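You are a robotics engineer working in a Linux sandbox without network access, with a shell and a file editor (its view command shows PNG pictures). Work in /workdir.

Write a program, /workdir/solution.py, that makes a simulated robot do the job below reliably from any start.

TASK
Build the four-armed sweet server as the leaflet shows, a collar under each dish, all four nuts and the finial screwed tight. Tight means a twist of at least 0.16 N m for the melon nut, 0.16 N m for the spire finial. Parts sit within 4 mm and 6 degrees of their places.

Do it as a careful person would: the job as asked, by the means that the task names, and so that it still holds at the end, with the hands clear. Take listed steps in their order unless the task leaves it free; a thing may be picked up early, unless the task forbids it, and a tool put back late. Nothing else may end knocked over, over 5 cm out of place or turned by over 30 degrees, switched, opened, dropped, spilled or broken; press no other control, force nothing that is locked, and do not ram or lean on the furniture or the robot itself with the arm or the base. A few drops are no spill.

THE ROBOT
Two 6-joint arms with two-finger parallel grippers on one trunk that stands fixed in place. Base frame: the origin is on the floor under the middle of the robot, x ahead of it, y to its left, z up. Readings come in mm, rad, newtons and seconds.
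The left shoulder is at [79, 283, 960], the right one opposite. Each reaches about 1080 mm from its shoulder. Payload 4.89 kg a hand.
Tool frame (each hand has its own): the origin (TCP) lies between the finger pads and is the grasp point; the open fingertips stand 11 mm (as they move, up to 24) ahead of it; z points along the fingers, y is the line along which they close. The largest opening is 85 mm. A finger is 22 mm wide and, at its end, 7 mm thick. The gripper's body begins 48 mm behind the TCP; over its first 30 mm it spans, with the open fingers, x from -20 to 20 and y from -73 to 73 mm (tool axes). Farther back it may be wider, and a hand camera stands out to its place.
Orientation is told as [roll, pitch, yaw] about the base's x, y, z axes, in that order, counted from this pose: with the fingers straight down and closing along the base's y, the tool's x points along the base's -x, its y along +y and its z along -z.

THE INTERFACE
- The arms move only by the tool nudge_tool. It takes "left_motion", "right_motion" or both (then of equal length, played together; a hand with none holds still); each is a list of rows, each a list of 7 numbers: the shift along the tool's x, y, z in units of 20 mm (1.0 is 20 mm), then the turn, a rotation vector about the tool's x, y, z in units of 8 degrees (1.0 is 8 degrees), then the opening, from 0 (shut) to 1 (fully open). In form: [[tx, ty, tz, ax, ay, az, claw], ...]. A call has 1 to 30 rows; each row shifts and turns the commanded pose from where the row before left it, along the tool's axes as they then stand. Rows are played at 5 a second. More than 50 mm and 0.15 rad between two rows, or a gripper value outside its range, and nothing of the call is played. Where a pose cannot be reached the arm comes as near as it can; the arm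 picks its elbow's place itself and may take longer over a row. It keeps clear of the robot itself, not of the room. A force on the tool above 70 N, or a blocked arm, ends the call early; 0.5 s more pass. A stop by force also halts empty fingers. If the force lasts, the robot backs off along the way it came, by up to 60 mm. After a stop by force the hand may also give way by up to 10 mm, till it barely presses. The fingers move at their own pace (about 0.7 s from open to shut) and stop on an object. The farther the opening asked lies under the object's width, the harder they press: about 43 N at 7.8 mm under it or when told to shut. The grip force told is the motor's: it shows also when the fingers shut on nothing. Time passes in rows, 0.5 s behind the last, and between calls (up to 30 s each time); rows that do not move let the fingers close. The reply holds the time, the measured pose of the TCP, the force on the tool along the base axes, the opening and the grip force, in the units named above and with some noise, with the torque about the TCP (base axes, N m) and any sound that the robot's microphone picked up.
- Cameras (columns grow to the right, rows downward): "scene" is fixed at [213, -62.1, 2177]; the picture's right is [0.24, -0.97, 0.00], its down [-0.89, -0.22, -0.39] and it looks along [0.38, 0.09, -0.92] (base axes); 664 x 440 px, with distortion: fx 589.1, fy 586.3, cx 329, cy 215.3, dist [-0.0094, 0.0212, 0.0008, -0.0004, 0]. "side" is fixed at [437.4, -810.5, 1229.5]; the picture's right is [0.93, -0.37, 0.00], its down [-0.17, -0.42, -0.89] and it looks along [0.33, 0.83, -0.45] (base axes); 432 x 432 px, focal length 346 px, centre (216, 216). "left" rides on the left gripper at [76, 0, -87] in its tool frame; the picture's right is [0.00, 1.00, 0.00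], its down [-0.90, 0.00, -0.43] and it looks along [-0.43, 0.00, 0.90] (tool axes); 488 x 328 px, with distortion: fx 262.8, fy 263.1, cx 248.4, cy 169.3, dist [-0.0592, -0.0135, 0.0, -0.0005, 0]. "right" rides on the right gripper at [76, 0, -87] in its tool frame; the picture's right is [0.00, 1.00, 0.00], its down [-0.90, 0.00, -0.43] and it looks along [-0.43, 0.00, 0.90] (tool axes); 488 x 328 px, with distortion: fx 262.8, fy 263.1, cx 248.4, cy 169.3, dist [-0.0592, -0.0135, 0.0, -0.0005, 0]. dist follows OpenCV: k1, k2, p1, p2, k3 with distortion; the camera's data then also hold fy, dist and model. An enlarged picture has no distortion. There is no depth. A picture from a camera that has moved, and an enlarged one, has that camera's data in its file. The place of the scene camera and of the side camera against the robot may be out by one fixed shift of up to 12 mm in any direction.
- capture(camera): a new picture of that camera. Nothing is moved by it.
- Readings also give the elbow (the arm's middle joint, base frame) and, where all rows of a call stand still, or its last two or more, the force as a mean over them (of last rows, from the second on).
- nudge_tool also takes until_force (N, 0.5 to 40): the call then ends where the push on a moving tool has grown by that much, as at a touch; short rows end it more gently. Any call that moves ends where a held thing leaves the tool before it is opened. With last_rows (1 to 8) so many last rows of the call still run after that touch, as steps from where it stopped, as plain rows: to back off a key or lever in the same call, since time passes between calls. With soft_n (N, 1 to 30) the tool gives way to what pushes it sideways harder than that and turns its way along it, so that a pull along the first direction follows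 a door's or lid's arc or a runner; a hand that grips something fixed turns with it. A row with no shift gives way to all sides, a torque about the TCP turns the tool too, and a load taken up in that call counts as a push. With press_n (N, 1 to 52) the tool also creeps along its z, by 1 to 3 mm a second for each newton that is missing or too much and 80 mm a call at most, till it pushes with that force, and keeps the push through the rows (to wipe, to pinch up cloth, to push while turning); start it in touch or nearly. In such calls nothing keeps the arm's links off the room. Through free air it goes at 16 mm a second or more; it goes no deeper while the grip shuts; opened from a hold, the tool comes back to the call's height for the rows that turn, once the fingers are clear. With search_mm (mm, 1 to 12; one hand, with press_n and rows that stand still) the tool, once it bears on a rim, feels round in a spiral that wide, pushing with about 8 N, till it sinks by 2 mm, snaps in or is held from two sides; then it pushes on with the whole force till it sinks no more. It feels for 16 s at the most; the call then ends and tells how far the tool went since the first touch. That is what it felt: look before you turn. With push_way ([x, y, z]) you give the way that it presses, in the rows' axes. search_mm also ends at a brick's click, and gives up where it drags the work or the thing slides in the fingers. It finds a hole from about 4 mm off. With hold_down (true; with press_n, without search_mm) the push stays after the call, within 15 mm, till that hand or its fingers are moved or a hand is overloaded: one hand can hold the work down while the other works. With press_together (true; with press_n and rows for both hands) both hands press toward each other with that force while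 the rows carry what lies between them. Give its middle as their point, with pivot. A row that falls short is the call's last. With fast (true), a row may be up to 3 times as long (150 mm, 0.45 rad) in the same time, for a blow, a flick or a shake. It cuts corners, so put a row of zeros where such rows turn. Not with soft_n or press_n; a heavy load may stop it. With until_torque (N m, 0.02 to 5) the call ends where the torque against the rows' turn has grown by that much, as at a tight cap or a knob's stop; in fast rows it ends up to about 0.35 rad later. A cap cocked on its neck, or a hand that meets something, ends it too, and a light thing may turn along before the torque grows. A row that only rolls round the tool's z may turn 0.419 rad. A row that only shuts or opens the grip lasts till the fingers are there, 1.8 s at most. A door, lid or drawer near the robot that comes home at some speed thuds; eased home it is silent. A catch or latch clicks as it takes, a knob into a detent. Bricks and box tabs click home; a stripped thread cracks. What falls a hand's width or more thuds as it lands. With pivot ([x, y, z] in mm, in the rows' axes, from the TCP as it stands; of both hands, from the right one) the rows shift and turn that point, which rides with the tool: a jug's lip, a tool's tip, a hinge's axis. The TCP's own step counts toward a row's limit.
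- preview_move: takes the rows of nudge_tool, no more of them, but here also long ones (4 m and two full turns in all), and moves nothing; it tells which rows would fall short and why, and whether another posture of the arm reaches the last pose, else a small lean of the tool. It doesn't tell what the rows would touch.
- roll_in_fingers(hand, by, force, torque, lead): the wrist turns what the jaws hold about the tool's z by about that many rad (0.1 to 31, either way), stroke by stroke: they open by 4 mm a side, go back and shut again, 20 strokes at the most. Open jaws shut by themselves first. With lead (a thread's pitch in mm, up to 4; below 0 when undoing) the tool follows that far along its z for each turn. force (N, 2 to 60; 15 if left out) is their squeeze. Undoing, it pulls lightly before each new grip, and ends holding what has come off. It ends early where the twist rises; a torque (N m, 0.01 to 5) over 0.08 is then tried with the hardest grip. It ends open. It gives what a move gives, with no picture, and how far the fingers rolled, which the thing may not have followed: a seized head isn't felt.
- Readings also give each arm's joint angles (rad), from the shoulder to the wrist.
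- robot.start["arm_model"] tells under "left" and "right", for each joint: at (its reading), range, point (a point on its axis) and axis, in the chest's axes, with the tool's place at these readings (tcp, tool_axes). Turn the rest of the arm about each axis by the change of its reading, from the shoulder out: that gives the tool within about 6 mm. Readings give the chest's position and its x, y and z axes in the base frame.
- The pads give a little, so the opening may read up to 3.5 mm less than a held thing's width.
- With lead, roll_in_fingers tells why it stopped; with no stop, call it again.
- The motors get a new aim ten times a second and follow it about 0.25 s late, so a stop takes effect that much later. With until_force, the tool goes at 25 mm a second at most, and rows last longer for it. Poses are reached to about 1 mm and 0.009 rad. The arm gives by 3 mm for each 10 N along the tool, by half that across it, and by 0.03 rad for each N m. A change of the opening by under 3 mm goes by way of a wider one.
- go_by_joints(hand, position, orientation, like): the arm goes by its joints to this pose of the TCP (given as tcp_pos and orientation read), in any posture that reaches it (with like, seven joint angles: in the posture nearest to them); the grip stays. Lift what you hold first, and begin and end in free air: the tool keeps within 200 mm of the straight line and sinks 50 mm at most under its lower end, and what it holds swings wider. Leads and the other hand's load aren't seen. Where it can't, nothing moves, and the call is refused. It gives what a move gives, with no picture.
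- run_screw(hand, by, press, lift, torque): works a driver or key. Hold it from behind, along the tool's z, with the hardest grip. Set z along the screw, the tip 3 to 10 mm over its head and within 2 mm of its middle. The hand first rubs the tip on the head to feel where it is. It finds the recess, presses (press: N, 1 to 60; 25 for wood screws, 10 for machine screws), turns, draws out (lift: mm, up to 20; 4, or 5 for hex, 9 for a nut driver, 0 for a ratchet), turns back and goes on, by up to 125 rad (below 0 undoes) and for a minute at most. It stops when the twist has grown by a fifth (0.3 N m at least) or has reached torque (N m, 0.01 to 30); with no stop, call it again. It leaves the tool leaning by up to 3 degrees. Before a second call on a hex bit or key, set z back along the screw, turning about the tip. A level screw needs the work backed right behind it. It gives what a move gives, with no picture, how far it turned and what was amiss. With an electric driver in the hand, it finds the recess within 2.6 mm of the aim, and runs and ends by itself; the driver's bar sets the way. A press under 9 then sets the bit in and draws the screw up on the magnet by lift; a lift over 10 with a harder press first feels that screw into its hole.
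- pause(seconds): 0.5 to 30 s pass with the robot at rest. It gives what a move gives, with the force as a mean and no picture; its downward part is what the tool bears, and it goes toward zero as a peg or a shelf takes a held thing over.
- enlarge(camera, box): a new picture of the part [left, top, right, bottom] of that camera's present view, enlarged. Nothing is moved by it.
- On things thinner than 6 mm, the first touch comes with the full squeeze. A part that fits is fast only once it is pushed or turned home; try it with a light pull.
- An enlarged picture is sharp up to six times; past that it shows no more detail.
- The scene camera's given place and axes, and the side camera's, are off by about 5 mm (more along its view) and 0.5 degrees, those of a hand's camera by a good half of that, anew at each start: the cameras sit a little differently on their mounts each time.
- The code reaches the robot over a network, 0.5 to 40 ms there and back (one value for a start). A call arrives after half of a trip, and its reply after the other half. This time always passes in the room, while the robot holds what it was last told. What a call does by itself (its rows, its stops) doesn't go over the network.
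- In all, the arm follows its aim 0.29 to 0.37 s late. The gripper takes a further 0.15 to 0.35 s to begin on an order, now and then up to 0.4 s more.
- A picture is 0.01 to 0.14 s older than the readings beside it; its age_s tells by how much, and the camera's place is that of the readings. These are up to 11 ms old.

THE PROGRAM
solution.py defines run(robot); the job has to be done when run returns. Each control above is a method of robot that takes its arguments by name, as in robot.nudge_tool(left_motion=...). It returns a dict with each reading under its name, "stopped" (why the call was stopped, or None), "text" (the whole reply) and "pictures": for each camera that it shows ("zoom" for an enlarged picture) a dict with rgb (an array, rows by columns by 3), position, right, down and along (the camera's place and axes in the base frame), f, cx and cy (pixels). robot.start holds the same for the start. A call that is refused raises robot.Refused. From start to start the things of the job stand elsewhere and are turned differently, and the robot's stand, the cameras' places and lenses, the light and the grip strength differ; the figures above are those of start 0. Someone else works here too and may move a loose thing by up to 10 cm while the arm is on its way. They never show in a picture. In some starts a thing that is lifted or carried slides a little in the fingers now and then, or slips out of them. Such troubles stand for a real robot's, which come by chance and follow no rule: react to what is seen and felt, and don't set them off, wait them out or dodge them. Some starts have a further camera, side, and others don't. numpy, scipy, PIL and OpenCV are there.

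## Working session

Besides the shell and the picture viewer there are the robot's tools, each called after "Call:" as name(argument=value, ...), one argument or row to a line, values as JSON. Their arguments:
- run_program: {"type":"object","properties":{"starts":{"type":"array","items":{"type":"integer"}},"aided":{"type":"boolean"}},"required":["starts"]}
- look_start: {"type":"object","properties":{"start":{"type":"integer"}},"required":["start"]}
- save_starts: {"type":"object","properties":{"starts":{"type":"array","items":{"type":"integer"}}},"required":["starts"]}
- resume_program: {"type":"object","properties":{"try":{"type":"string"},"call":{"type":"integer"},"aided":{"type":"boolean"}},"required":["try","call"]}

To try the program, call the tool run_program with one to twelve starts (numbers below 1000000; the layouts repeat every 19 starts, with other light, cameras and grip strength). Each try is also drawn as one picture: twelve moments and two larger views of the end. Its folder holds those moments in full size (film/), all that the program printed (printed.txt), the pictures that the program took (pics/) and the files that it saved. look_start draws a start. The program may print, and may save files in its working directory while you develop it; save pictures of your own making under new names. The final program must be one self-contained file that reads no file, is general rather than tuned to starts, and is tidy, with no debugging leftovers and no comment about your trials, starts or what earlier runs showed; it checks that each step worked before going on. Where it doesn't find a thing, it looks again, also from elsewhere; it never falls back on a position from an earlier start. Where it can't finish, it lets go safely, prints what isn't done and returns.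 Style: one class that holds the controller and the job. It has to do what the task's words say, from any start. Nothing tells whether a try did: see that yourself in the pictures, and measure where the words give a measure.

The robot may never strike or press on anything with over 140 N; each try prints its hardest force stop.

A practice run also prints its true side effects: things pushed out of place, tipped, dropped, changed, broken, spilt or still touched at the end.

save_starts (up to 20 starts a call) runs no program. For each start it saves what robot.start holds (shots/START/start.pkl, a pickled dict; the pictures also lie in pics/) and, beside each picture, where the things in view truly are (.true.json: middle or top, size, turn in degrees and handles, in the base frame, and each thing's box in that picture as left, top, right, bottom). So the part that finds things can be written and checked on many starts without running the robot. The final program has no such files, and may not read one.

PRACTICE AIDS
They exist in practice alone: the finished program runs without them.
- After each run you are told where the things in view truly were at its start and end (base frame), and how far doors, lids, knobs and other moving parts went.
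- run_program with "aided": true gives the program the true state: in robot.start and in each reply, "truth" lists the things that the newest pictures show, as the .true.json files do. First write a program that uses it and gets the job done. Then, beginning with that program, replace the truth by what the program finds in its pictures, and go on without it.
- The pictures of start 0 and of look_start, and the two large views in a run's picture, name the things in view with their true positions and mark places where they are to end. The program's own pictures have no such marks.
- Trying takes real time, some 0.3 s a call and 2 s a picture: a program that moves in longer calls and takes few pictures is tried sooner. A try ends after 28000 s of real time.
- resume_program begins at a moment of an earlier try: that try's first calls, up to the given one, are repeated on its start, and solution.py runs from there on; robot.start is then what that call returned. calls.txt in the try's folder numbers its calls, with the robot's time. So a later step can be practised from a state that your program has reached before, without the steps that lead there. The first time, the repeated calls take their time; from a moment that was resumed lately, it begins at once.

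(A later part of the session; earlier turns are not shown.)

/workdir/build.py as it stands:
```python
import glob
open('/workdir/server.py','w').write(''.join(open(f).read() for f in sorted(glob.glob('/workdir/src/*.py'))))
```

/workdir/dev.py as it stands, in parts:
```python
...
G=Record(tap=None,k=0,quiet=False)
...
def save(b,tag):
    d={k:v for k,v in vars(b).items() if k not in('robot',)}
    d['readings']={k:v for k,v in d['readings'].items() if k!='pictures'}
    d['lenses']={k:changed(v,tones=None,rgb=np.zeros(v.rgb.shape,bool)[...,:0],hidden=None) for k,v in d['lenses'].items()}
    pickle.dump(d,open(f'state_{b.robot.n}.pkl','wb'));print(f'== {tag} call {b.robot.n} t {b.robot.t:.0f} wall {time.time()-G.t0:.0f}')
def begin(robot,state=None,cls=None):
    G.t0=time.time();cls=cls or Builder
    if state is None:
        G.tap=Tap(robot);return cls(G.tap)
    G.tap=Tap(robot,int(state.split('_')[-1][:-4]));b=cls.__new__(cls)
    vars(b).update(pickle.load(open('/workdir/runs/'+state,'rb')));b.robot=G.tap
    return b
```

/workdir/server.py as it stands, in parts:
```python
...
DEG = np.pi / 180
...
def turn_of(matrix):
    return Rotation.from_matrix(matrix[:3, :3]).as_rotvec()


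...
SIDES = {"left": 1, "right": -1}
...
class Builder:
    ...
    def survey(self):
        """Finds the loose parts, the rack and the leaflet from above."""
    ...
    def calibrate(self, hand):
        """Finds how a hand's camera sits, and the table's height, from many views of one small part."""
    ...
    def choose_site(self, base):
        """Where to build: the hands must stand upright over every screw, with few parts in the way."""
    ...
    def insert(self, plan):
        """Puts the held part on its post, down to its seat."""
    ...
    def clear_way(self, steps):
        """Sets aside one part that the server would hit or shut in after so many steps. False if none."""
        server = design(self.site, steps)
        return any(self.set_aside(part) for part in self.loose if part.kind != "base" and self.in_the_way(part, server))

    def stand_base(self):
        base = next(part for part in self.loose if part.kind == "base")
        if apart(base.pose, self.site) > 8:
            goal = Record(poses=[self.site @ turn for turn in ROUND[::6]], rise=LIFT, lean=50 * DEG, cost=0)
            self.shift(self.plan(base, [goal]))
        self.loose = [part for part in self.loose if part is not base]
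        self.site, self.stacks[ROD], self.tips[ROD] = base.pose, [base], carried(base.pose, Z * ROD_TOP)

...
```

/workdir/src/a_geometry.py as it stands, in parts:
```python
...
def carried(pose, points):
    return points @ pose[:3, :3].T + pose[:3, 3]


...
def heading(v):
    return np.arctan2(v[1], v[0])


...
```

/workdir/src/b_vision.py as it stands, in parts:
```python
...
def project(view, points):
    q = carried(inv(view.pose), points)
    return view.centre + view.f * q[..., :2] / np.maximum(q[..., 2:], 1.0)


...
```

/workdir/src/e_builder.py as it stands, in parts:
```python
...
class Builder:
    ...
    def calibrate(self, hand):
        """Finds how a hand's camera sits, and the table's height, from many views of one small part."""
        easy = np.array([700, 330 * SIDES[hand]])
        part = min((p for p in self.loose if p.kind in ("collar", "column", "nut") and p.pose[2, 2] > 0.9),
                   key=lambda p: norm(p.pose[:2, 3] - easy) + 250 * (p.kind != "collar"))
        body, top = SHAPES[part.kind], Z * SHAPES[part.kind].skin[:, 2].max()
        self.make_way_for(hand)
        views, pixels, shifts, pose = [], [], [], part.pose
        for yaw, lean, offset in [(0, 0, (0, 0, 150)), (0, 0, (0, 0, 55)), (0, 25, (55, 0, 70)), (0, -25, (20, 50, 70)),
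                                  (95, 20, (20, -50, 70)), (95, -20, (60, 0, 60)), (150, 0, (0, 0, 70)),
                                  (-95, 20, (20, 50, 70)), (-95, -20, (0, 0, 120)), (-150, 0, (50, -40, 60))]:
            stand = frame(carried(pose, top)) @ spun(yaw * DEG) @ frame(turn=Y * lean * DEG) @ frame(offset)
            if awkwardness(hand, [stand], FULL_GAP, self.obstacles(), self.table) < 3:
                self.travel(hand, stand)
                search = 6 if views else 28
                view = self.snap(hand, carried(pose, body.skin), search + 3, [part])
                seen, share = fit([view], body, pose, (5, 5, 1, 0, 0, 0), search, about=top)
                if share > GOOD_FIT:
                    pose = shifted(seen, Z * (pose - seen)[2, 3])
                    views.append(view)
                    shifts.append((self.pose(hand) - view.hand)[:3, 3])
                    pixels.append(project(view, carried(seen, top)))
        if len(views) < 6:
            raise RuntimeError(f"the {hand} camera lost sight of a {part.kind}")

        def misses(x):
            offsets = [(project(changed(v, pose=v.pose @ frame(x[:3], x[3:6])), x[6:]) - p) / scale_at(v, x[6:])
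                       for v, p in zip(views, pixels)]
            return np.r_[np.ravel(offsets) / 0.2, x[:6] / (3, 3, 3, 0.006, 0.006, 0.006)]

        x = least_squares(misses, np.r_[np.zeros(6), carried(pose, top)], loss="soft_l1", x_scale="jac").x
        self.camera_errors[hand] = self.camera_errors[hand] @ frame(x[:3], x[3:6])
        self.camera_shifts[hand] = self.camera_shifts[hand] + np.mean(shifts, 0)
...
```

```bash
cd /workdir && sed -n 270,600p src/e_builder.py; cat t_plan.py; cat dbg.py; cat truth.py
```

```text
                ray = view.pose[:3, 3] - focus
                cost += 20 * (1 - seen.mean()) + norm(ray) / 100 + 4 * max(unit(ray)[2] - 0.93, 0) / 0.07
                options.append(Record(pose=stand, cost=cost, ray=unit(ray)))
        if not options:
            raise RuntimeError("no place to look from")
        chosen = []
        for _ in range(count):
            chosen.append(min(options, key=lambda option: option.cost + sum(
                15 * max(0.45 - norm(option.ray - other.ray), 0) for other in chosen)))
        return [option.pose for option in reversed(chosen)]

    def measure_post(self, hand, post, pose, count=2):
        """Measures the topmost part on a post, or the base at an empty socket, from near a pose."""
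        part = self.stacks.get(post, self.stacks[ROD])[-1]
        body = SHAPES[part.kind]
        if post not in self.stacks:
            about = carried(SOCKETS[post], Z * PEG_LENGTH)
            points = np.r_[ring(34, HUB_TOP, count=8), ring(6, 0, count=12) + about]
            spread = (3, 3, 0.7, 0.003, 0.003, 0.05)
        else:
            about = carried(inv(part.pose), self.tips[post])
            seat = SEATS[part.kind]
            if part.kind not in ("base", "arm"):
                body = changed(body, pieces=body.pieces + pin(seat[2], about[2]))
            points = np.r_[np.linspace(seat + (about - seat) / 4, about, 8), ring(12, 0, count=8) + seat]
            spread = (3, 3, 1, 0.02, 0.02, 0.02 if part.kind == "arm" else 0)
        points, views = carried(part.pose, points), []
        for stand in self.lookouts(hand, pose, points, [part], count):
            self.travel(hand, stand)
            framed = points_of(part) if body.hollow else points
            views.append(self.snap(hand, framed, 10, [part] + self.stacks.get(post, []), points.mean(0)))
        pose, share = fit(views[::-1], body, part.pose, spread, 7, about=about, reaches=(2.5, 1.6, 1.0, 0.6, 0.5))
        if share < GOOD_FIT * 0.8:
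            raise RuntimeError(f"the {part.kind} on the server isn't where it was")
        if post in self.stacks:
            self.tips[post] = carried(pose, about)
        part.pose = pose
        return views

    # ------------------------------------------------ planning

    def plan(self, part, goals, also=(), hands=SIDES):
        """The easiest way to take a part to one of the goals, or None. Without goals, just to lift it.

        A goal has poses for the part, the height from which it is lowered, and the lean it allows.
        """
        points, best = self.obstacles([part], also), None

        def easiest(hand, poses, rise, gap):
            costs = [awkwardness(hand, [pose, shifted(pose, Z * rise), pose @ frame(Z * HOVER)], gap, points,
                                 self.table) + abs(posture(hand, pose).roll) / 8 for pose in poses]
            return min(zip(costs, range(len(costs))), default=(np.inf, None))

        for grip, hand in product(grips(part, self.table), hands):
            extra, gap = 3 * grip.lean + 4 * grip.spare, grip.width + OPENING
            if best and best.cost < extra + 1:
                continue
            cost, index = easiest(hand, grip.poses, LIFT, gap)
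            if cost == np.inf:
                continue
            hold = inv(part.pose) @ grip.poses[index]
            for goal in goals or [None]:
                more, targets = 0, goal and [pose for pose in goal.poses if tilt_of(pose @ hold) < goal.lean]
                if goal:
                    more, index = easiest(hand, [pose @ hold for pose in targets], goal.rise, gap)
                total = cost + extra + more + (goal.cost if goal else 0)
                if total < (best.cost if best else np.inf):
                    best = Record(cost=total, part=part, hand=hand, width=grip.width, hold=hold, goal=goal,
                                  target=goal and targets[index])
        return best

    def goal_on(self, kind, post):
        if post not in self.stacks:
            return Record(poses=[self.stacks[ROD][0].pose @ SOCKETS[post]], rise=PEG_LENGTH + 12, lean=50 * DEG,
                          cost=0, post=post)
        below = self.stacks[post][-1]
        seat = frame(np.r_[self.tips[post][:2], carried(below.pose, SEATS[below.kind])[2]])
        return Record(poses=[seat @ turn for turn in ROUND], rise=self.tips[post][2] - seat[2, 3] + 12,
                      lean=(3 if kind in THREADED else 50) * DEG, cost=0, post=post)

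    def reach_over(self, places):
        """For each hand, whether it can stand upright over each place."""
        poses = np.array([frame(place) for place in places])
        return np.array([posture(hand, poses).slack > 22 for hand in SIDES])

    def choose_site(self, base):
        """Where to build: the hands must stand upright over every screw, with few parts in the way."""
        others = [part for part in self.loose if part is not base]
        middles = np.array([middle_of(part)[:2] for part in others])
        radii = np.array([norm(points_of(part)[:, :2] - middle, axis=1).max() for part, middle in zip(others, middles)])
        late = np.array([part.kind not in ("arm", "column", "collar") for part in others])
        fixed, best = cKDTree(self.obstacles(self.loose)[:, :2]), (np.inf, None)
        grid = product(np.arange(self.front + 85, 880, 20), np.arange(-320, 320, 20), np.arange(0, 90, 15) * DEG)
        for site in [base.pose] + [frame((x, y, self.table), Z * yaw) for x, y, yaw in grid]:
            screws = np.array([part.pose[:3, 3] for part in design(site, len(STEPS)) if part.kind in THREADED])
            reach = self.reach_over(screws + Z * 60)
            if not reach.any(0).all() or fixed.query(site[:2, 3])[0] < 85 or fixed.query(screws[:, :2])[0].min() < 20:
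                continue
            gaps = norm(middles[:, None] - screws[:, :2], axis=2) - radii[:, None]
            in_the_way = (gaps[:, ROD] < 90) | (gaps[:, STUDS].min(1) < np.where(late, 65, 25))
            way = np.linspace(base.pose[:2, 3], site[:2, 3], 8)
            passed = norm(middles[:, None] - way, axis=2).min(1) - radii < 70
            cost = (in_the_way.sum() + 0.3 * passed.sum() + 0.6 * (~reach).sum() + apart(site, base.pose) / 200
                    + 2 * (site is not base.pose))
            best = min(best, (cost, site), key=lambda option: option[0])
        if best[1] is None:
            raise RuntimeError("no room to build within reach")
        return best[1]

    def free_spots(self, part, onward):
        """Goals on the table, clear of all things and of the server to be, the best first.
        A hand that reaches them also reaches one of the onward places."""
        rest = rests(part.kind)[0]
        radius = norm(carried(rest, SHAPES[part.kind].skin)[:, :2], axis=1).max()
        taken = self.obstacles([part])[:, :2]
        server = np.vstack([points_of(p) for p in design(self.site, len(STEPS))])[:, :2]
        ys = self.obstacles()[:, 1]
        spots = block(np.arange(self.front + radius + 20, 960, 15), np.arange(ys.min() + radius, ys.max() - radius, 15),
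                      [self.table])
        gaps = np.minimum(cKDTree(taken).query(spots[:, :2])[0], cKDTree(server).query(spots[:, :2])[0] - 25) - radius
        reach = self.reach_over(spots + Z * 110)
        useful = self.reach_over(onward).any(1) if len(onward) else np.ones(2, bool)
        costs = norm(spots - middle_of(part), axis=1) / 150 + 3 * np.exp(-gaps / 15) + ~reach.all(0) / 2
        costs[(gaps < 12) | ~reach[useful].any(0)] = np.inf
        while costs.min() < np.inf:
            spot = spots[costs.argmin()]
            yield Record(poses=[frame(spot) @ turn @ rest for turn in ROUND], rise=LIFT, lean=55 * DEG, cost=0)
            costs[norm(spots - spot, axis=1) < 50] = np.inf

    # ------------------------------------------------ handling

    def go_gently(self, hand, pose, limit=8):
        stopped = self.slide(hand, [pose], until_force=limit)
        if stopped:
            raise RuntimeError(f"the {hand} hand met something: {stopped}")

    def take(self, plan):
        """Looks at a part, grips it as planned and lifts it. False if the look calls for a new plan."""
        hand, part, kind, gap = plan.hand, plan.part, plan.part.kind, plan.width + OPENING
        self.make_way_for(hand)
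        self.claws[hand] = gap / FULL_GAP
        self.travel(hand, part.pose @ plan.hold @ frame(Z * HOVER))
        before = part.pose
        self.locate(hand, part)
        grasp = shifted(before, (part.pose - before)[:3, 3]) @ plan.hold if kind == "base" else part.pose @ plan.hold
        plan.hold = inv(part.pose) @ grasp
        if part.kind != kind or awkwardness(hand, [grasp], gap, self.obstacles([part]), self.table) == np.inf:
            return False
        self.go_gently(hand, grasp @ frame(Z * 6))
        self.go(hand, grasp)
        self.set_fingers(hand, 0)
        self.held = Record(hand=hand, part=part, width=plan.width, grip=inv(self.pose(hand)) @ part.pose)
        if not -3.6 < self.gap(hand) - plan.width < 3:
            raise RuntimeError(f"the fingers missed the {kind}")
        self.go_gently(hand, shifted(grasp, Z * LIFT), 35)
        return True

    def aligned(self, target):
        """The hand pose that puts the held part at a pose. A round part keeps its turn in the hand."""
        if self.held.part.kind != "arm":
            held = self.pose(self.held.hand) @ self.held.grip
            target = frame(target[:3, 3], turned(held, swing(held[:3, 2], target[:3, 2]))[:3, :3])
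        return target @ inv(self.held.grip)

    def settle(self, hand, pose):
        """Moves till the held part's origin is truly where this hand pose puts it."""
        aim = pose
        for _ in range(4):
            self.go(hand, aim)
            miss = (pose - self.pose(hand))[:3] @ self.held.grip[:, 3]
            if norm(miss[:2]) < 0.3:
                break
            aim = shifted(aim, 0.7 * miss)
        return aim

    def touch_down(self, hand, depth, force=3.0):
        """Lowers the held part till it bears on something. Gives its pose then."""
        self.slide(hand, [shifted(self.pose(hand), -Z * depth)], stride=1.0, until_force=force)
        return self.pose(hand) @ self.held.grip

    def let_go(self):
        hand, part = self.held.hand, self.held.part
        part.pose = self.pose(hand) @ self.held.grip
        self.set_fingers(hand, self.held.width + OPENING)
        self.held = None
        self.slide(hand, [self.pose(hand) @ frame(Z * HOVER)])

    def shift(self, plan):
        """Takes a part to another place on the table."""
        if self.take(plan):
            hand, part = plan.hand, plan.part
            self.travel(hand, shifted(plan.target @ plan.hold, Z * LIFT))
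            self.measure_grip()
            pose = self.aligned(plan.target)
            self.go_gently(hand, shifted(pose, Z * 5))
            self.go(hand, shifted(pose, Z * 2))
            self.touch_down(hand, 6)
            self.let_go()
            part.pose[2, 3] = plan.target[2, 3]
            self.locate(hand, part)

    def set_aside(self, part, goals=()):
        """Moves a part to a free spot from which it can go on to a goal. False if there is none."""
        onward = [goal.poses[0][:3, 3] + Z * 60 for goal in goals]
        lift = self.plan(part, [])
        for spot in islice(self.free_spots(part, onward), 12 if lift else 0):
            plan = self.plan(part, [spot])
            if plan:
                self.shift(plan)
                return True
        return False

    def thread_on(self, hand, pose, depth):
        """Feels the held part onto its pin or into its socket, which is that deep. True if it went."""
        for offset in [np.zeros(3)] + [1.2 * level(a * 60 * DEG) for a in range(6)]:
            aim = self.settle(hand, shifted(pose, offset + Z * (depth + 2)))
            free = self.force(hand)
            for sunk in (3, 5, 7):
                self.go(hand, shifted(aim, -Z * sunk))
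                if (self.force(hand) - free)[2] > 3:
                    break
            else:
                return True
        self.go(hand, shifted(pose, Z * (depth + 12)))
        return False

    def line_up(self, plan):
        """Measures the post and the held part. Gives the hand's pose for the part's seat, and how
        far above that the part first meets the post."""
        hand, post = plan.hand, plan.goal.post
        self.measure_post(hand, post, shifted(plan.target @ plan.hold, Z * (plan.goal.rise + 12)))
        self.measure_grip()
        plan.goal = self.goal_on(plan.part.kind, post)
        plan.target = min(plan.goal.poses, key=lambda pose: norm(turn_of(pose @ inv(plan.target))))
        self.travel(hand, shifted(self.aligned(plan.target), Z * plan.goal.rise))
        return self.aligned(plan.target), plan.goal.rise - 12

    def insert(self, plan):
        """Puts the held part on its post, down to its seat."""
        hand, part = plan.hand, plan.part
        for _ in range(3):
            pose, depth = self.line_up(plan)
            if self.thread_on(hand, pose, depth):
                left = (self.pose(hand) - pose)[2, 3]
                if left > 8:
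                    self.slide(hand, [shifted(self.pose(hand), -Z * (left - 5))], stride=3.0, until_force=6)
                end = self.touch_down(hand, 9, 4)
                if abs(end[2, 3] - plan.target[2, 3]) < 2.5:
                    self.let_go()
                    return
                self.slide(hand, [shifted(pose, Z * (depth + 12))], stride=5.0)
        raise RuntimeError(f"the {part.kind} won't go onto its post")

    def record(self, plan):
        part, post = plan.part, plan.goal.post
        self.loose = [other for other in self.loose if other is not part]
        part.pose = plan.target
        if post not in self.stacks:
            self.tips[post] = carried(part.pose, np.array([ARM_SPAN, 0, STUD_TOP]))
        self.stacks.setdefault(post, []).append(part)

    # ------------------------------------------------ the job

    def in_the_way(self, part, server):
        near = cKDTree(np.vstack([points_of(p) for p in server])).query(points_of(part))[0].min()
        return near < 15 or (near < 330 and self.plan(part, [], server) is None)

    def clear_way(self, steps):
        """Sets aside one part that the server would hit or shut in after so many steps. False if none."""
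        server = design(self.site, steps)
        return any(self.set_aside(part) for part in self.loose if part.kind != "base" and self.in_the_way(part, server))

    def stand_base(self):
        base = next(part for part in self.loose if part.kind == "base")
        if apart(base.pose, self.site) > 8:
            goal = Record(poses=[self.site @ turn for turn in ROUND[::6]], rise=LIFT, lean=50 * DEG, cost=0)
            self.shift(self.plan(base, [goal]))
        self.loose = [part for part in self.loose if part is not base]
        self.site, self.stacks[ROD], self.tips[ROD] = base.pose, [base], carried(base.pose, Z * ROD_TOP)

    def mount(self, kind, posts):
        goals = [self.goal_on(kind, post) for post in posts]
        parts = sorted((part for part in self.loose if part.kind == kind), key=lambda part: apart(part.pose, self.site))
        plan = next(filter(None, (self.plan(part, goals) for part in parts)), None)
        if plan is None:
            if not any(self.set_aside(part, goals) for part in parts):
                raise RuntimeError(f"no {kind} can be brought to the server")
        elif self.take(plan):
            self.insert(plan)
            self.record(plan)
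            return plan


def run(robot):
    Builder(robot).run()
"""offline planner dry run on the saved surveys"""
from dbg import *
import sys,time
class Dry(Builder):
    def __init__(s,n):
        e,lf,F=pickle.load(open(f'shots/{n}/found.pkl','rb'))
        s.table,s.front=740.,e[0];s.held=None;s.stacks={};s.tips={};s.log=[]
        foot=along_loop(lf,lf[:,:2],8)[0];s.leaflet=np.vstack([foot+Z*z for z in range(0,330,10)])
        s.loose=[f for f in F if f.kind!='rack'];s.racks=[f for f in F if f.kind=='rack']
    def note(s,p,w): s.log.append('%s%s%s%d%s'%(w,p.part.kind[:5].replace(' ',''),p.hand[0].upper(),round(tilt_of(p.part.pose@p.hold)/DEG),'' if p.cost<9 else '(%.0f)'%p.cost))
    def shift(s,p): s.note(p,'>');p.part.pose=p.target
    def take(s,p): s.note(p,'');return True
    def insert(s,p): pass
if __name__=='__main__':
  for n in map(int,sys.argv[1:]):
    t=time.time();b=Dry(n);base=[p for p in b.loose if p.kind=='base'][0];b0=base.pose
    try:
        b.site=b.choose_site(base)
        for k in range(20):
            if not b.clear_way(0): break
        b.stand_base()
        for i,(kind,posts) in enumerate(STEPS,1):
            for k in range(20):
                if not b.clear_way(i): break
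            posts=list(posts)
            for k in range(14):
                if not posts: break
                p=b.mount(kind,posts)
                if p: posts.remove(p.goal.post)
            if posts: raise RuntimeError('loop '+kind)
        r='ok'
    except Exception as e: r='FAIL '+repr(e)
    print(n,r,'%.0fs'%(time.time()-t),b0[:2,3].round(),b.site[:2,3].round(),round(heading(b.site[:,0])/DEG)%90,' '.join(l for l in b.log if l[0]=='>' or '(' in l or not l.endswith(('L0','R0','27'))))
import pickle,json,glob
from server import *
from PIL import Image
np.set_printoptions(precision=2,suppress=True,linewidth=200)
def mkview(z,d=np.zeros(6)):
    R=Rotation.from_matrix(np.array([z['right'],z['down'],z['along']]).T).as_matrix()
    return Record(pose=frame(z['position'],R)@frame(d[:3],d[3:]),f=z['f'],centre=np.array([z['cx'],z['cy']]),rgb=z['rgb'],tones=tones(z['rgb']),hidden=np.zeros(z['rgb'].shape[:2],np.uint8))
def overlay(v,items,text='',sc=1):
    im=cv2.resize(np.ascontiguousarray(v.rgb),None,fx=sc,fy=sc,interpolation=cv2.INTER_CUBIC)
    for k,(body,pose) in enumerate(items):
        for u in project(v,carried(pose,outline(v,body,pose)[0])):
            cv2.circle(im,tuple(int(round(c*16)) for c in (u+.5)*sc-.5),12,[(255,0,255),(0,255,255),(0,0,255)][k%3],-1,cv2.LINE_AA,4)
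    cv2.putText(im,text,(3,14),0,.45,(0,255,0))
    return im
def sheet(ims,out,cols=4,sc=1):
    h=max(i.shape[0] for i in ims);w=max(i.shape[1] for i in ims)
    o=np.zeros((h*((len(ims)+cols-1)//cols),w*cols,3),np.uint8)
    for k,i in enumerate(ims): o[k//cols*h:k//cols*h+i.shape[0],k%cols*w:k%cols*w+i.shape[1]]=i
    if sc!=1: o=cv2.resize(o,None,fx=sc,fy=sc,interpolation=cv2.INTER_AREA)
    Image.fromarray(o).save(out)
import json,glob
def truth(s):
    th={}
    for f in glob.glob(f'/workdir/shots/{s}/pics/*.true.json'):
        for t in json.load(open(f))['things']:
            th[(t['name'],tuple(t['centre']))]=t
    return [t for k,t in sorted(th.items())]
```

View /workdir/start0/pics/000_scene.png

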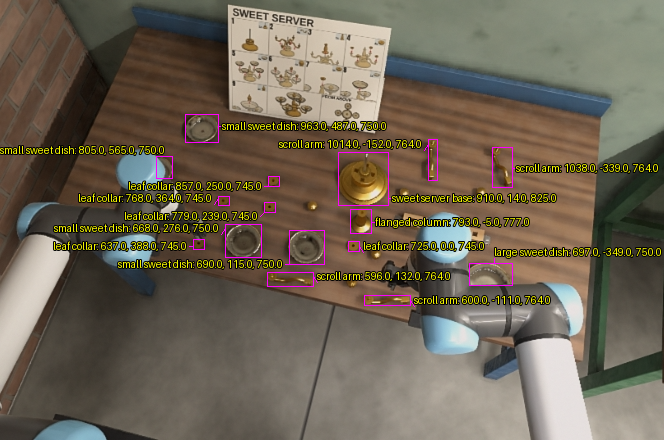

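```bash
cd /workdir && python build.py && cat > solution.py <<'EOF'
import sys; sys.path.insert(0,'/workdir')
from dev import *
def run(robot):
    b=begin(robot)
    b.survey()
    for h in SIDES:
        b.calibrate(h); print(h,b.camera_errors[h][:3,3],turn_of(b.camera_errors[h])*1000,b.camera_shifts[h],b.table)
    save(b,'calibrated')
EOF
cp server.py /tmp/server_plan.py; (nohup python t_plan.py 2 3 4 5 6 7 8 9 10 11 12 13 14 15 16 17 18 > /tmp/plan.txt 2>&1 &) ; sleep 2; echo started
```

```text
started
```

Call:
run_program(
  starts=[0],
)

```text
start 0: the program crashed; ended at 63 s after 49 calls; force stops 0; side effects: none; picture: runs/013_start0/film.png
truly, at the start (base frame, mm): sweet server base middle [910.0, 14.0, 825.0], turned -93.0 degrees; scroll arm middle [1014.0, -152.0, 764.0], turned 8.0 degrees; leaf collar middle [779.0, 239.0, 745.0], turned 106.0 degrees; small sweet dish middle [690.0, 115.0, 750.0], turned 83.0 degrees; scroll arm middle [596.0, 132.0, 764.0], turned 96.0 degrees; leaf collar middle [637.0, 388.0, 745.0], turned -149.0 degrees; small sweet dish middle [805.0, 565.0, 750.0], turned -139.0 degrees; scroll arm middle [1038.0, -339.0, 764.0], turned 29.0 degrees; leaf collar middle [768.0, 364.0, 745.0], turned 22.0 degrees; small sweet dish middle [668.0, 276.0, 750.0], turned -32.0 degrees; scroll arm middle [600.0, -111.0, 764.0], turned 104.0 degrees; leaf collar middle [857.0, 250.0, 745.0], turned -41.0 degrees; small sweet dish middle [963.0, 487.0, 750.0], turned -86.0 degrees; flanged column middle [793.0, -5.0, 777.0], turned 94.0 degrees; leaf collar middle [725.0, 0.0, 745.0], turned -163.0 degrees; large sweet dish middle [697.0, -349.0, 750.0], turned 3.0 degrees
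truly, at the end (base frame, mm): sweet server base middle [910.0, 14.0, 825.0], turned -93.0 degrees; scroll arm middle [1014.0, -152.0, 764.0], turned 8.0 degrees; leaf collar middle [779.0, 239.0, 745.0], turned 106.0 degrees; small sweet dish middle [690.0, 115.0, 750.0], turned 83.0 degrees; scroll arm middle [596.0, 132.0, 764.0], turned 96.0 degrees; leaf collar middle [702.0, 395.0, 745.0], turned -163.0 degrees; small sweet dish middle [805.0, 565.0, 750.0], turned -139.0 degrees; scroll arm middle [1038.0, -339.0, 764.0], turned 29.0 degrees; leaf collar middle [768.0, 364.0, 745.0], turned 22.0 degrees; small sweet dish middle [668.0, 276.0, 750.0], turned -32.0 degrees; scroll arm middle [600.0, -111.0, 764.0], turned 104.0 degrees; leaf collar middle [857.0, 250.0, 745.0], turned -41.0 degrees; small sweet dish middle [963.0, 487.0, 750.0], turned -86.0 degrees; flanged column middle [793.0, -5.0, 777.0], turned 94.0 degrees; leaf collar middle [725.0, 0.0, 745.0], turned -163.0 degrees; large sweet dish middle [697.0, -349.0, 750.0], turned 3.0 degrees
  fit1 #21 calibrate collar 0.90 d [-9.22 -3.03  3.06] w [-0. -0. -0.]
  fit2 #24 calibrate collar 0.00 d [0. 0. 0.] w [ 0.  0. -0.]
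  fit3 #27 calibrate collar 0.00 d [0. 0. 0.] w [ 0.  0. -0.]
  fit4 #30 calibrate collar 0.00 d [0. 0. 0.] w [ 0.  0. -0.]
  fit5 #33 calibrate collar 0.00 d [0. 0. 0.] w [ 0.  0. -0.]
  fit6 #36 calibrate collar 0.00 d [0. 0. 0.] w [ 0.  0. -0.]
  fit7 #39 calibrate collar 0.00 d [0. 0. 0.] w [ 0.  0. -0.]
  fit8 #43 calibrate collar 0.00 d [0. 0. 0.] w [ 0.  0. -0.]
  fit9 #46 calibrate collar 0.00 d [ 0.    0.01 -0.  ] w [ 0. -0. -0.]
  fit10 #49 calibrate collar 0.00 d [0. 0. 0.] w [ 0.  0. -0.]
Traceback (most recent call last):
  File "solution.py", line 7, in run
    b.calibrate(h); print(h,b.camera_errors[h][:3,3],turn_of(b.camera_errors[h])*1000,b.camera_shifts[h],b.table)
    ~~~~~~~~~~~^^^
  File "/workdir/server.py", line 911, in calibrate
    raise RuntimeError(f"the {hand} camera lost sight of a {part.kind}")
RuntimeError: the left camera lost sight of a collar
```

```bash
cd /workdir && cat > solution.py <<'EOF'
import sys; sys.path.insert(0,'/workdir')
from dev import *
def run(robot):
    b=begin(robot)
    todo=list(SIDES)
    while todo:
        try:
            b.survey()
            while todo:
                h=todo[0];b.calibrate(h); print(h,b.camera_errors[h][:3,3],turn_of(b.camera_errors[h])*1000,b.camera_shifts[h],b.table);todo.pop(0)
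        except RuntimeError as e: print(e)
    save(b,'calibrated')
EOF
python - <<'EOF'
import re
p='/workdir/src/e_builder.py';s=open(p).read()
s=s.replace("""        views, pixels, shifts, pose = [], [], [], part.pose
""","""        views, pixels, shifts, pose, lost = [], [], [], part.pose, 0
""")
s=s.replace("""                    pixels.append(project(view, carried(seen, top)))
        if len(views) < 6:""","""                    pixels.append(project(view, carried(seen, top)))
                elif (lost := lost + 1) > 1:
                    break
        if len(views) < 6:""")
open(p,'w').write(s)
EOF
python build.py; cat /tmp/plan.txt
```

```text
(no output)
```

Call:
run_program(
  starts=[0],
)

```text
start 0: the program ran to its end; ended at 108 s after 77 calls; force stops 0; side effects: none; picture: runs/014_start0/film.png
truly, at the start (base frame, mm): sweet server base middle [910.0, 14.0, 825.0], turned -93.0 degrees; scroll arm middle [1014.0, -152.0, 764.0], turned 8.0 degrees; leaf collar middle [779.0, 239.0, 745.0], turned 106.0 degrees; small sweet dish middle [690.0, 115.0, 750.0], turned 83.0 degrees; scroll arm middle [596.0, 132.0, 764.0], turned 96.0 degrees; leaf collar middle [637.0, 388.0, 745.0], turned -149.0 degrees; small sweet dish middle [805.0, 565.0, 750.0], turned -139.0 degrees; scroll arm middle [1038.0, -339.0, 764.0], turned 29.0 degrees; leaf collar middle [768.0, 364.0, 745.0], turned 22.0 degrees; small sweet dish middle [668.0, 276.0, 750.0], turned -32.0 degrees; scroll arm middle [600.0, -111.0, 764.0], turned 104.0 degrees; leaf collar middle [857.0, 250.0, 745.0], turned -41.0 degrees; small sweet dish middle [963.0, 487.0, 750.0], turned -86.0 degrees; flanged column middle [793.0, -5.0, 777.0], turned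 94.0 degrees; leaf collar middle [725.0, 0.0, 745.0], turned -163.0 degrees; large sweet dish middle [697.0, -349.0, 750.0], turned 3.0 degrees
truly, at the end (base frame, mm): sweet server base middle [910.0, 14.0, 825.0], turned -93.0 degrees; scroll arm middle [1014.0, -152.0, 764.0], turned 8.0 degrees; leaf collar middle [779.0, 239.0, 745.0], turned 106.0 degrees; small sweet dish middle [690.0, 115.0, 750.0], turned 83.0 degrees; scroll arm middle [596.0, 132.0, 764.0], turned 96.0 degrees; leaf collar middle [637.0, 388.0, 745.0], turned -149.0 degrees; small sweet dish middle [805.0, 565.0, 750.0], turned -139.0 degrees; scroll arm middle [1038.0, -339.0, 764.0], turned 29.0 degrees; leaf collar middle [768.0, 364.0, 745.0], turned 22.0 degrees; small sweet dish middle [668.0, 276.0, 750.0], turned -32.0 degrees; scroll arm middle [600.0, -111.0, 764.0], turned 104.0 degrees; leaf collar middle [857.0, 250.0, 745.0], turned -41.0 degrees; small sweet dish middle [963.0, 487.0, 750.0], turned -86.0 degrees; flanged column middle [793.0, -5.0, 777.0], turned 94.0 degrees; leaf collar middle [725.0, 0.0, 745.0], turned -163.0 degrees; large sweet dish middle [697.0, -349.0, 750.0], turned 3.0 degrees
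  fit1 #21 calibrate collar 0.90 d [-9.38 -3.09  3.18] w [-0. -0. -0.]
  fit2 #24 calibrate collar 0.98 d [ 0.55 -0.09  4.4 ] w [ 0.  0. -0.]
  fit3 #27 calibrate collar 1.00 d [ 1.92 -0.39  5.84] w [-0.  0. -0.]
  fit4 #30 calibrate collar 0.96 d [-3.46 -0.18  3.38] w [-0.  0. -0.]
  fit5 #33 calibrate collar 1.00 d [3.39 1.94 5.59] w [-0.  0.  0.]
  fit6 #36 calibrate collar 0.94 d [ 0.82 -3.35  3.96] w [ 0. -0. -0.]
  fit7 #39 calibrate collar 0.98 d [-0.29  3.53  4.17] w [-0. -0. -0.]
  fit8 #43 calibrate collar 1.00 d [-2.86 -0.97  5.01] w [-0.  0. -0.]
  fit9 #46 calibrate collar 0.99 d [1.18 3.33 3.74] w [-0.  0. -0.]
  fit10 #49 calibrate collar 1.00 d [ 1.34 -1.05  5.44] w [-0. -0.  0.]
left [ 1.86 -1.77  6.01] [-5.07 -4.88  3.27] [-0.44  1.4   0.07] 740.1964400091662
  fit11 #55 calibrate collar 0.98 d [-2.29 -0.66 -0.07] w [ 0.  0. -0.]
  fit12 #58 calibrate collar 0.97 d [ 1.07  0.14 -0.55] w [0. 0. 0.]
  fit13 #61 calibrate collar 0.98 d [ 0.19 -0.26 -0.32] w [-0.  0.  0.]
  fit14 #64 calibrate collar 1.00 d [ 1.21  0.56 -0.43] w [-0. -0. -0.]
  fit15 #67 calibrate collar 0.96 d [ 0.07  0.77 -0.71] w [-0. -0.  0.]
  fit16 #70 calibrate collar 0.99 d [-0.38  0.69 -0.52] w [-0. -0. -0.]
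  fit17 #74 calibrate collar 1.00 d [-1.92 -0.45  0.11] w [-0.  0. -0.]
  fit18 #77 calibrate collar 0.95 d [-0.04  0.39 -0.23] w [-0.  0.  0.]
right [ 1.24 -0.56 -0.36] [-6.8  -0.85  3.67] [ 0.35 -0.2   0.04] 740.4712440430078
== calibrated call 77 t 108 wall 127
```

```bash
cd /workdir; cat /tmp/plan.txt; pgrep -fa t_plan; ls runs/014_start0/*.pkl | tail -3
cat > solution.py <<'EOF'
import sys; sys.path.insert(0,'/workdir')
from dev import *
def run(robot):
    b=begin(robot,'014_start0/state_77.pkl'); G.tap.verbose=True
    base=next(p for p in b.loose if p.kind=='base')
    b.site=b.choose_site(base); print('site',b.site[:3,3])
    while b.clear_way(0): print('set aside')
    b.stand_base()
    print(b.site[:3,3],heading(b.site[:,0])/DEG)
    save(b,'base')
EOF
```

```text
2 ok 40s [903. -37.] [758. -40.] 75 >columR0 >nutL0 >baseR22 armR22 armR22 armR12 armR12 collaL12 collaL22 >nutR22
3 ok 29s [734.  18.] [696.  20.] 45 >baseL0 armR22 armR22 armR22 armR46(13) collaL12 collaL38
4 FAIL RuntimeError('loop arm') 9s [763.  17.] [738.  60.] 60 >baseL0 armL22 armR12 armR12 >armR22 >armR0 >armR0 >armR0 >armR0 >armR0 >armR0 >armR0 >armR0 >armR0 >armR0
5 FAIL RuntimeError('loop arm') 9s [ 780. -119.] [ 780. -119.] 0 >columR0 armR22 armR22 armR22 >armR0 >armR0 >armR0 >armR0 >armR0 >armR0 >armR0 >armR0 >armR0 >armR0 >armR0
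6 FAIL RuntimeError('no arm can be brought to the server') 12s [857.  57.] [694. 100.] 30 >smallL27 >nutR0 >baseL12 armL38(9) armR46(11) armR30
7 FAIL RuntimeError('loop arm') 9s [870. -42.] [692. -60.] 30 >smallL27 >baseR12 armR22 armR22 armR22 >armR0 >armR0 >armR0 >armR0 >armR0 >armR0 >armR0 >armR0 >armR0 >armR0 >armR0
8 ok 37s [864. -27.] [722. -20.] 15 >smallL27 >nutR0 >nutL0 >baseR12 armR22 armR22 armR12 >armR30 armR12 collaL38 collaL12
9 FAIL RuntimeError('no arm can be brought to the server') 7s [810. -64.] [720. -20.] 15 >baseR0 armR12 armR12 armR12
10 FAIL RuntimeError('loop arm') 10s [ 937. -219.] [ 658. -100.] 0 >smallR27 >baseR12 armR22 armR22 armR22 >armR0 >armR0 >armR0 >armR0 >armR0 >armR0 >armR0 >armR0 >armR0 >armR0 >armR0
11 ok 41s [ 844. -117.] [658. -80.] 0 >smallR27 >baseR0 armR12 armR12 armR22 armR22 collaL12 >nutR38
12 FAIL RuntimeError('loop arm') 8s [802.  -4.] [775.  20.] 30 >baseR0 armR22 armR12 armR1 >armR0 >armR0 >armR0 >armR0 >armR0 >armR0 >armR0 >armR0 >armR0 >armR0 >armR0
13 ok 34s [ 800. -102.] [712. -20.] 0 >collaR0 >baseR0 armL38 armR22 armR22 armR12 collaL12
14 ok 34s [ 911. -234.] [672. -80.] 0 >smallL27 >baseR12 armR22 armR22 armR46(10) armR22 collaR12 collaR12
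15 FAIL RuntimeError('no arm can be brought to the server') 7s [ 912. -125.] [753.  80.] 45 >smallR27 >baseR12 armR22 armR46(11) armR12
16 FAIL RuntimeError('loop arm') 12s [791.  99.] [765.  80.] 30 >baseL0 armL22 armR22 armR22 >armR0 >armR0 >armR0 >armR0 >armR0 >armR0 >armR0 >armR0 >armR0 >armR0 >armR0
17 FAIL RuntimeError('loop arm') 18s [800. 102.] [748. 100.] 45 >nutR0 >baseL0 armR22 armL22 armR22 >armR12 >armR22 >armR22 >armR22 >armR22 >armR22 >armR22 >armR22 >armR22 >armR22 >armR22
18 ok 28s [ 826. -169.] [ 661. -120.] 60 >smallR27 >baseR0 armR38 armR46(11) armR12 armR22
runs/014_start0/fit017.pkl
runs/014_start0/fit018.pkl
runs/014_start0/state_77.pkl
```

Call:
resume_program(
  try="014_start0",
  call=77,
)

```text
start 0: the program crashed; ended at 183 s after 42 calls; force stops 0; side effects: none; picture: runs/015_start0/film.png
truly, at the start (base frame, mm): sweet server base middle [910.0, 14.0, 825.0], turned -93.0 degrees; scroll arm middle [1014.0, -152.0, 764.0], turned 8.0 degrees; leaf collar middle [779.0, 239.0, 745.0], turned 106.0 degrees; small sweet dish middle [690.0, 115.0, 750.0], turned 83.0 degrees; scroll arm middle [596.0, 132.0, 764.0], turned 96.0 degrees; leaf collar middle [637.0, 388.0, 745.0], turned -149.0 degrees; small sweet dish middle [805.0, 565.0, 750.0], turned -139.0 degrees; scroll arm middle [1038.0, -339.0, 764.0], turned 29.0 degrees; leaf collar middle [768.0, 364.0, 745.0], turned 22.0 degrees; small sweet dish middle [668.0, 276.0, 750.0], turned -32.0 degrees; scroll arm middle [600.0, -111.0, 764.0], turned 104.0 degrees; leaf collar middle [857.0, 250.0, 745.0], turned -41.0 degrees; small sweet dish middle [963.0, 487.0, 750.0], turned -86.0 degrees; flanged column middle [793.0, -5.0, 777.0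], turned 94.0 degrees; leaf collar middle [725.0, 0.0, 745.0], turned -163.0 degrees; large sweet dish middle [697.0, -349.0, 750.0], turned 3.0 degrees
truly, at the end (base frame, mm): sweet server base middle [894.0, 11.0, 825.0], turned -87.0 degrees; scroll arm middle [1014.0, -152.0, 764.0], turned 8.0 degrees; leaf collar middle [779.0, 239.0, 745.0], turned 106.0 degrees; small sweet dish middle [690.0, 115.0, 750.0], turned 83.0 degrees; scroll arm middle [596.0, 132.0, 764.0], turned 96.0 degrees; leaf collar middle [637.0, 388.0, 745.0], turned -149.0 degrees; small sweet dish middle [805.0, 565.0, 750.0], turned -139.0 degrees; scroll arm middle [1038.0, -339.0, 764.0], turned 29.0 degrees; leaf collar middle [768.0, 364.0, 745.0], turned 22.0 degrees; small sweet dish middle [668.0, 276.0, 750.0], turned -32.0 degrees; scroll arm middle [903.0, 172.0, 764.0], turned -15.0 degrees; leaf collar middle [857.0, 250.0, 745.0], turned -41.0 degrees; small sweet dish middle [963.0, 487.0, 750.0], turned -86.0 degrees; flanged column middle [793.0, -5.0, 777.0], turned 94.0 degrees; leaf collar middle [725.0, 0.0, 745.0], turned -163.0 degrees; large sweet dish middle [697.0, -349.0, 750.0], turned 3.0 degrees
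3  
  #101 nudge l t156 [713.4 -62.  770.4] F [-0.5 -0.1  0.1] gap 24.2  
  #102 nudge l t158 [714.2 -61.7 798.9] F [-0.8  0.4 -0.6] gap 24.2  
  #103 nudge l t161 [635.8  38.2 798.1] F [-0.8 -0.5 -1.2] gap 24.2  
  #104 go_by l t162 [635.7  38.  798.8] F [ 0.7 -0.5 -1.5] gap 24.2  
  fit6 #105 measure_grip nut 0.91 d [ 0.72 -0.17 -0.5 ] w [-0.2  1.2  0.1]
  #106 nudge l t163 [633.7  37.3 775.8] F [-0.8  0.1 -0.3] gap 24.2  
  #107 go_by l t164 [635.   38.9 773.2] F [-0.4 -0.6 -1.5] gap 24.2  
  #108 nudge l t166 [635.4  38.8 770.4] F [0.1 0.8 0.5] gap 24.2 stopped in row 6 (left hand): the force on the tool changed by as much as was asked; the commanded pose now lies on the row's line, as far along as the tool got 
  #109 nudge l t167 [635.3  38.8 770.4] F [ 0.9 -1.1 -0.5] gap 33.9  
  #110 nudge l t168 [632.7  38.1 833.8] F [ 0.1 -0.7  0.2] gap 33.9  
  fit7 #111 locate nut 0.79 d [-0.3   0.39 -0.16] w [-0. -0. -0.]
set aside
  #112 nudge l t173 [888.7  20.4 955.6] F [-0.9  0.2 -0.3] gap 14.4  
  #113 go_by l t174 [889.   19.8 959.7] F [ 1.2 -0.1 -0.3] gap 14.4  
  fit8 #114 locate base 0.87 d [-1.34 -0.32 -0.22] w [ 0.  -0.  -2.1]
  #115 nudge l t177 [908.3  13.8 909.6] F [0.3 0.4 0.1] gap 14.4  
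  #116 go_by l t178 [909.6  14.2 904.4] F [-0.9  0.3  0.7] gap 14.4  
  #117 nudge l t179 [909.5  14.  904.3] F [ 0.  -1.2  0. ] gap 6.3  
  #118 nudge l t181 [911.7  13.7 927. ] F [  1.4  -2.6 -19.1] gap 5.4  
  #119 nudge l t183 [766.4 -81.  942.2] F [ 2.   0.7 -1.9] gap 0.0 stopped in row 7 (left hand): the held thing left the tool; the commanded pose is now the measured one 
Traceback (most recent call last):
  File "solution.py", line 8, in run
    b.stand_base()
    ~~~~~~~~~~~~^^
  File "/workdir/server.py", line 1250, in stand_base
    self.shift(self.plan(base, [goal]))
    ~~~~~~~~~~^^^^^^^^^^^^^^^^^^^^^^^^^
  File "/workdir/server.py", line 1165, in shift
    self.travel(hand, shifted(plan.target @ plan.hold, Z * LIFT))
    ~~~~~~~~~~~^^^^^^^^^^^^^^^^^^^^^^^^^^^^^^^^^^^^^^^^^^^^^^^^^^
  File "/workdir/server.py", line 780, in travel
    raise RuntimeError(f"the {hand} arm was stopped: {stopped}")
RuntimeError: the left arm was stopped: stopped in row 7 (left hand): the held thing left the tool; the commanded pose is now the measured one
```

```bash
cd /workdir && head -32 runs/015_start0/printed.txt | cut -c1-220; tail -25 runs/015_start0/calls.txt | cut -c1-200
```

```text
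site [ 678.33 -140.    740.47]
  #78 nudge r t116 [ 399.  -520.  1015.5] F [ 0.2 -0.4  0.5] gap 85.2  
  #79 go_by r t117 [ 400.  -519.8 1020.7] F [ 0.8 -0.6  0.7] gap 85.2  
  #80 nudge l t123 [ 607.1 -156.   845.7] F [0.  0.1 0.2] gap 21.4  
  #81 go_by l t124 [ 611.  -155.   847.9] F [ 0.6 -1.1  0.3] gap 21.4  
  fit1 #82 locate arm 0.83 d [ 0.41  1.13 -1.82] w [-0.3 -0.5 -0.1]
  #83 nudge l t127 [ 613.1 -155.   791.8] F [ 0.2 -0.1 -0.2] gap 21.4  
  #84 go_by l t127 [ 611.1 -154.5  786.8] F [-0.3 -1.3  0.2] gap 21.4  
  #85 nudge l t129 [ 611.1 -154.4  786.8] F [ 0.7 -0.3  1. ] gap 12.9  
  #86 nudge l t130 [ 610.8 -154.2  814. ] F [-0.6  0.4 -1.8] gap 12.9  
  #87 nudge l t136 [862.3 181.9 813.2] F [-0.4  0.7 -1.6] gap 12.9  
  #88 go_by l t137 [860.3 181.8 815.8] F [-0.4  0.1 -0.9] gap 12.9  
  fit2 #89 measure_grip arm 0.85 d [ 0.46 -0.22 -1.19] w [ 0.  -0.8 -0.1]
  #90 nudge l t138 [860.6 183.1 795.6] F [-0.3 -0.4 -1. ] gap 12.9  
  #91 go_by l t139 [860.6 182.9 791.6] F [ 0.3 -0.3 -1.7] gap 12.9  
  #92 nudge l t142 [860.4 183.  786.6] F [-0.6 -0.9 -0.2] gap 12.9 stopped in row 7 (left hand): the force on the tool changed by as much as was asked; the commanded pose now lies on the row's line, as far along as the t
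  #93 nudge l t143 [860.3 183.  786.6] F [0.3 0.2 0.6] gap 21.3  
  #94 nudge l t144 [861.5 181.9 846.1] F [ 0.1  0.1 -0.1] gap 21.3  
  fit3 #95 locate arm 0.81 d [-2.56  0.82 -1.06] w [0.7 0.7 0. ]
set aside
  #96 nudge l t150 [713.5 -61.5 832. ] F [-0.2  0.1  0.2] gap 33.3  
  #97 go_by l t151 [713.3 -61.7 830.8] F [ 0.9 -0.6  0.2] gap 33.3  
  fit4 #98 locate nut 0.78 d [-0.22 -0.12 -0.17] w [-0. -0.  0.]
  fit5 #98 locate finial 0.37 d [-2.45 -0.03 -0.03] w [ 0. -0.  0.]
  #99 nudge l t154 [715.4 -62.2 778.9] F [-0.6  0.9  0.1] gap 33.3  
  #100 go_by l t155 [713.4 -61.8 770.2] F [ 0.  -0.5  0.4] gap 33.3  
  #101 nudge l t156 [713.4 -62.  770.4] F [-0.5 -0.1  0.1] gap 24.2  
  #102 nudge l t158 [714.2 -61.7 798.9] F [-0.8  0.4 -0.6] gap 24.2  
  #103 nudge l t161 [635.8  38.2 798.1] F [-0.8 -0.5 -1.2] gap 24.2  
  #104 go_by l t162 [635.7  38.  798.8] F [ 0.7 -0.5 -1.5] gap 24.2  
  fit6 #105 measure_grip nut 0.91 d [ 0.72 -0.17 -0.5 ] w [-0.2  1.2  0.1]
  #106 nudge l t163 [633.7  37.3 775.8] F [-0.8  0.1 -0.3] gap 24.2  
95 143.8 s enlarge
96 150.4 s nudge_tool
97 151.3 s go_by_joints
98 151.3 s enlarge
99 154.3 s nudge_tool
100 155.1 s go_by_joints
101 156.5 s nudge_tool
102 158.2 s nudge_tool
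103 160.7 s nudge_tool
104 161.6 s go_by_joints
105 161.6 s enlarge
106 163.2 s nudge_tool
107 164.0 s go_by_joints
108 165.6 s nudge_tool
109 166.8 s nudge_tool
110 167.8 s nudge_tool
111 167.9 s enlarge
112 173.3 s nudge_tool
113 174.1 s go_by_joints
114 174.1 s enlarge
115 177.1 s nudge_tool
116 177.9 s go_by_joints
117 179.3 s nudge_tool
118 181.1 s nudge_tool
119 182.9 s nudge_tool
```

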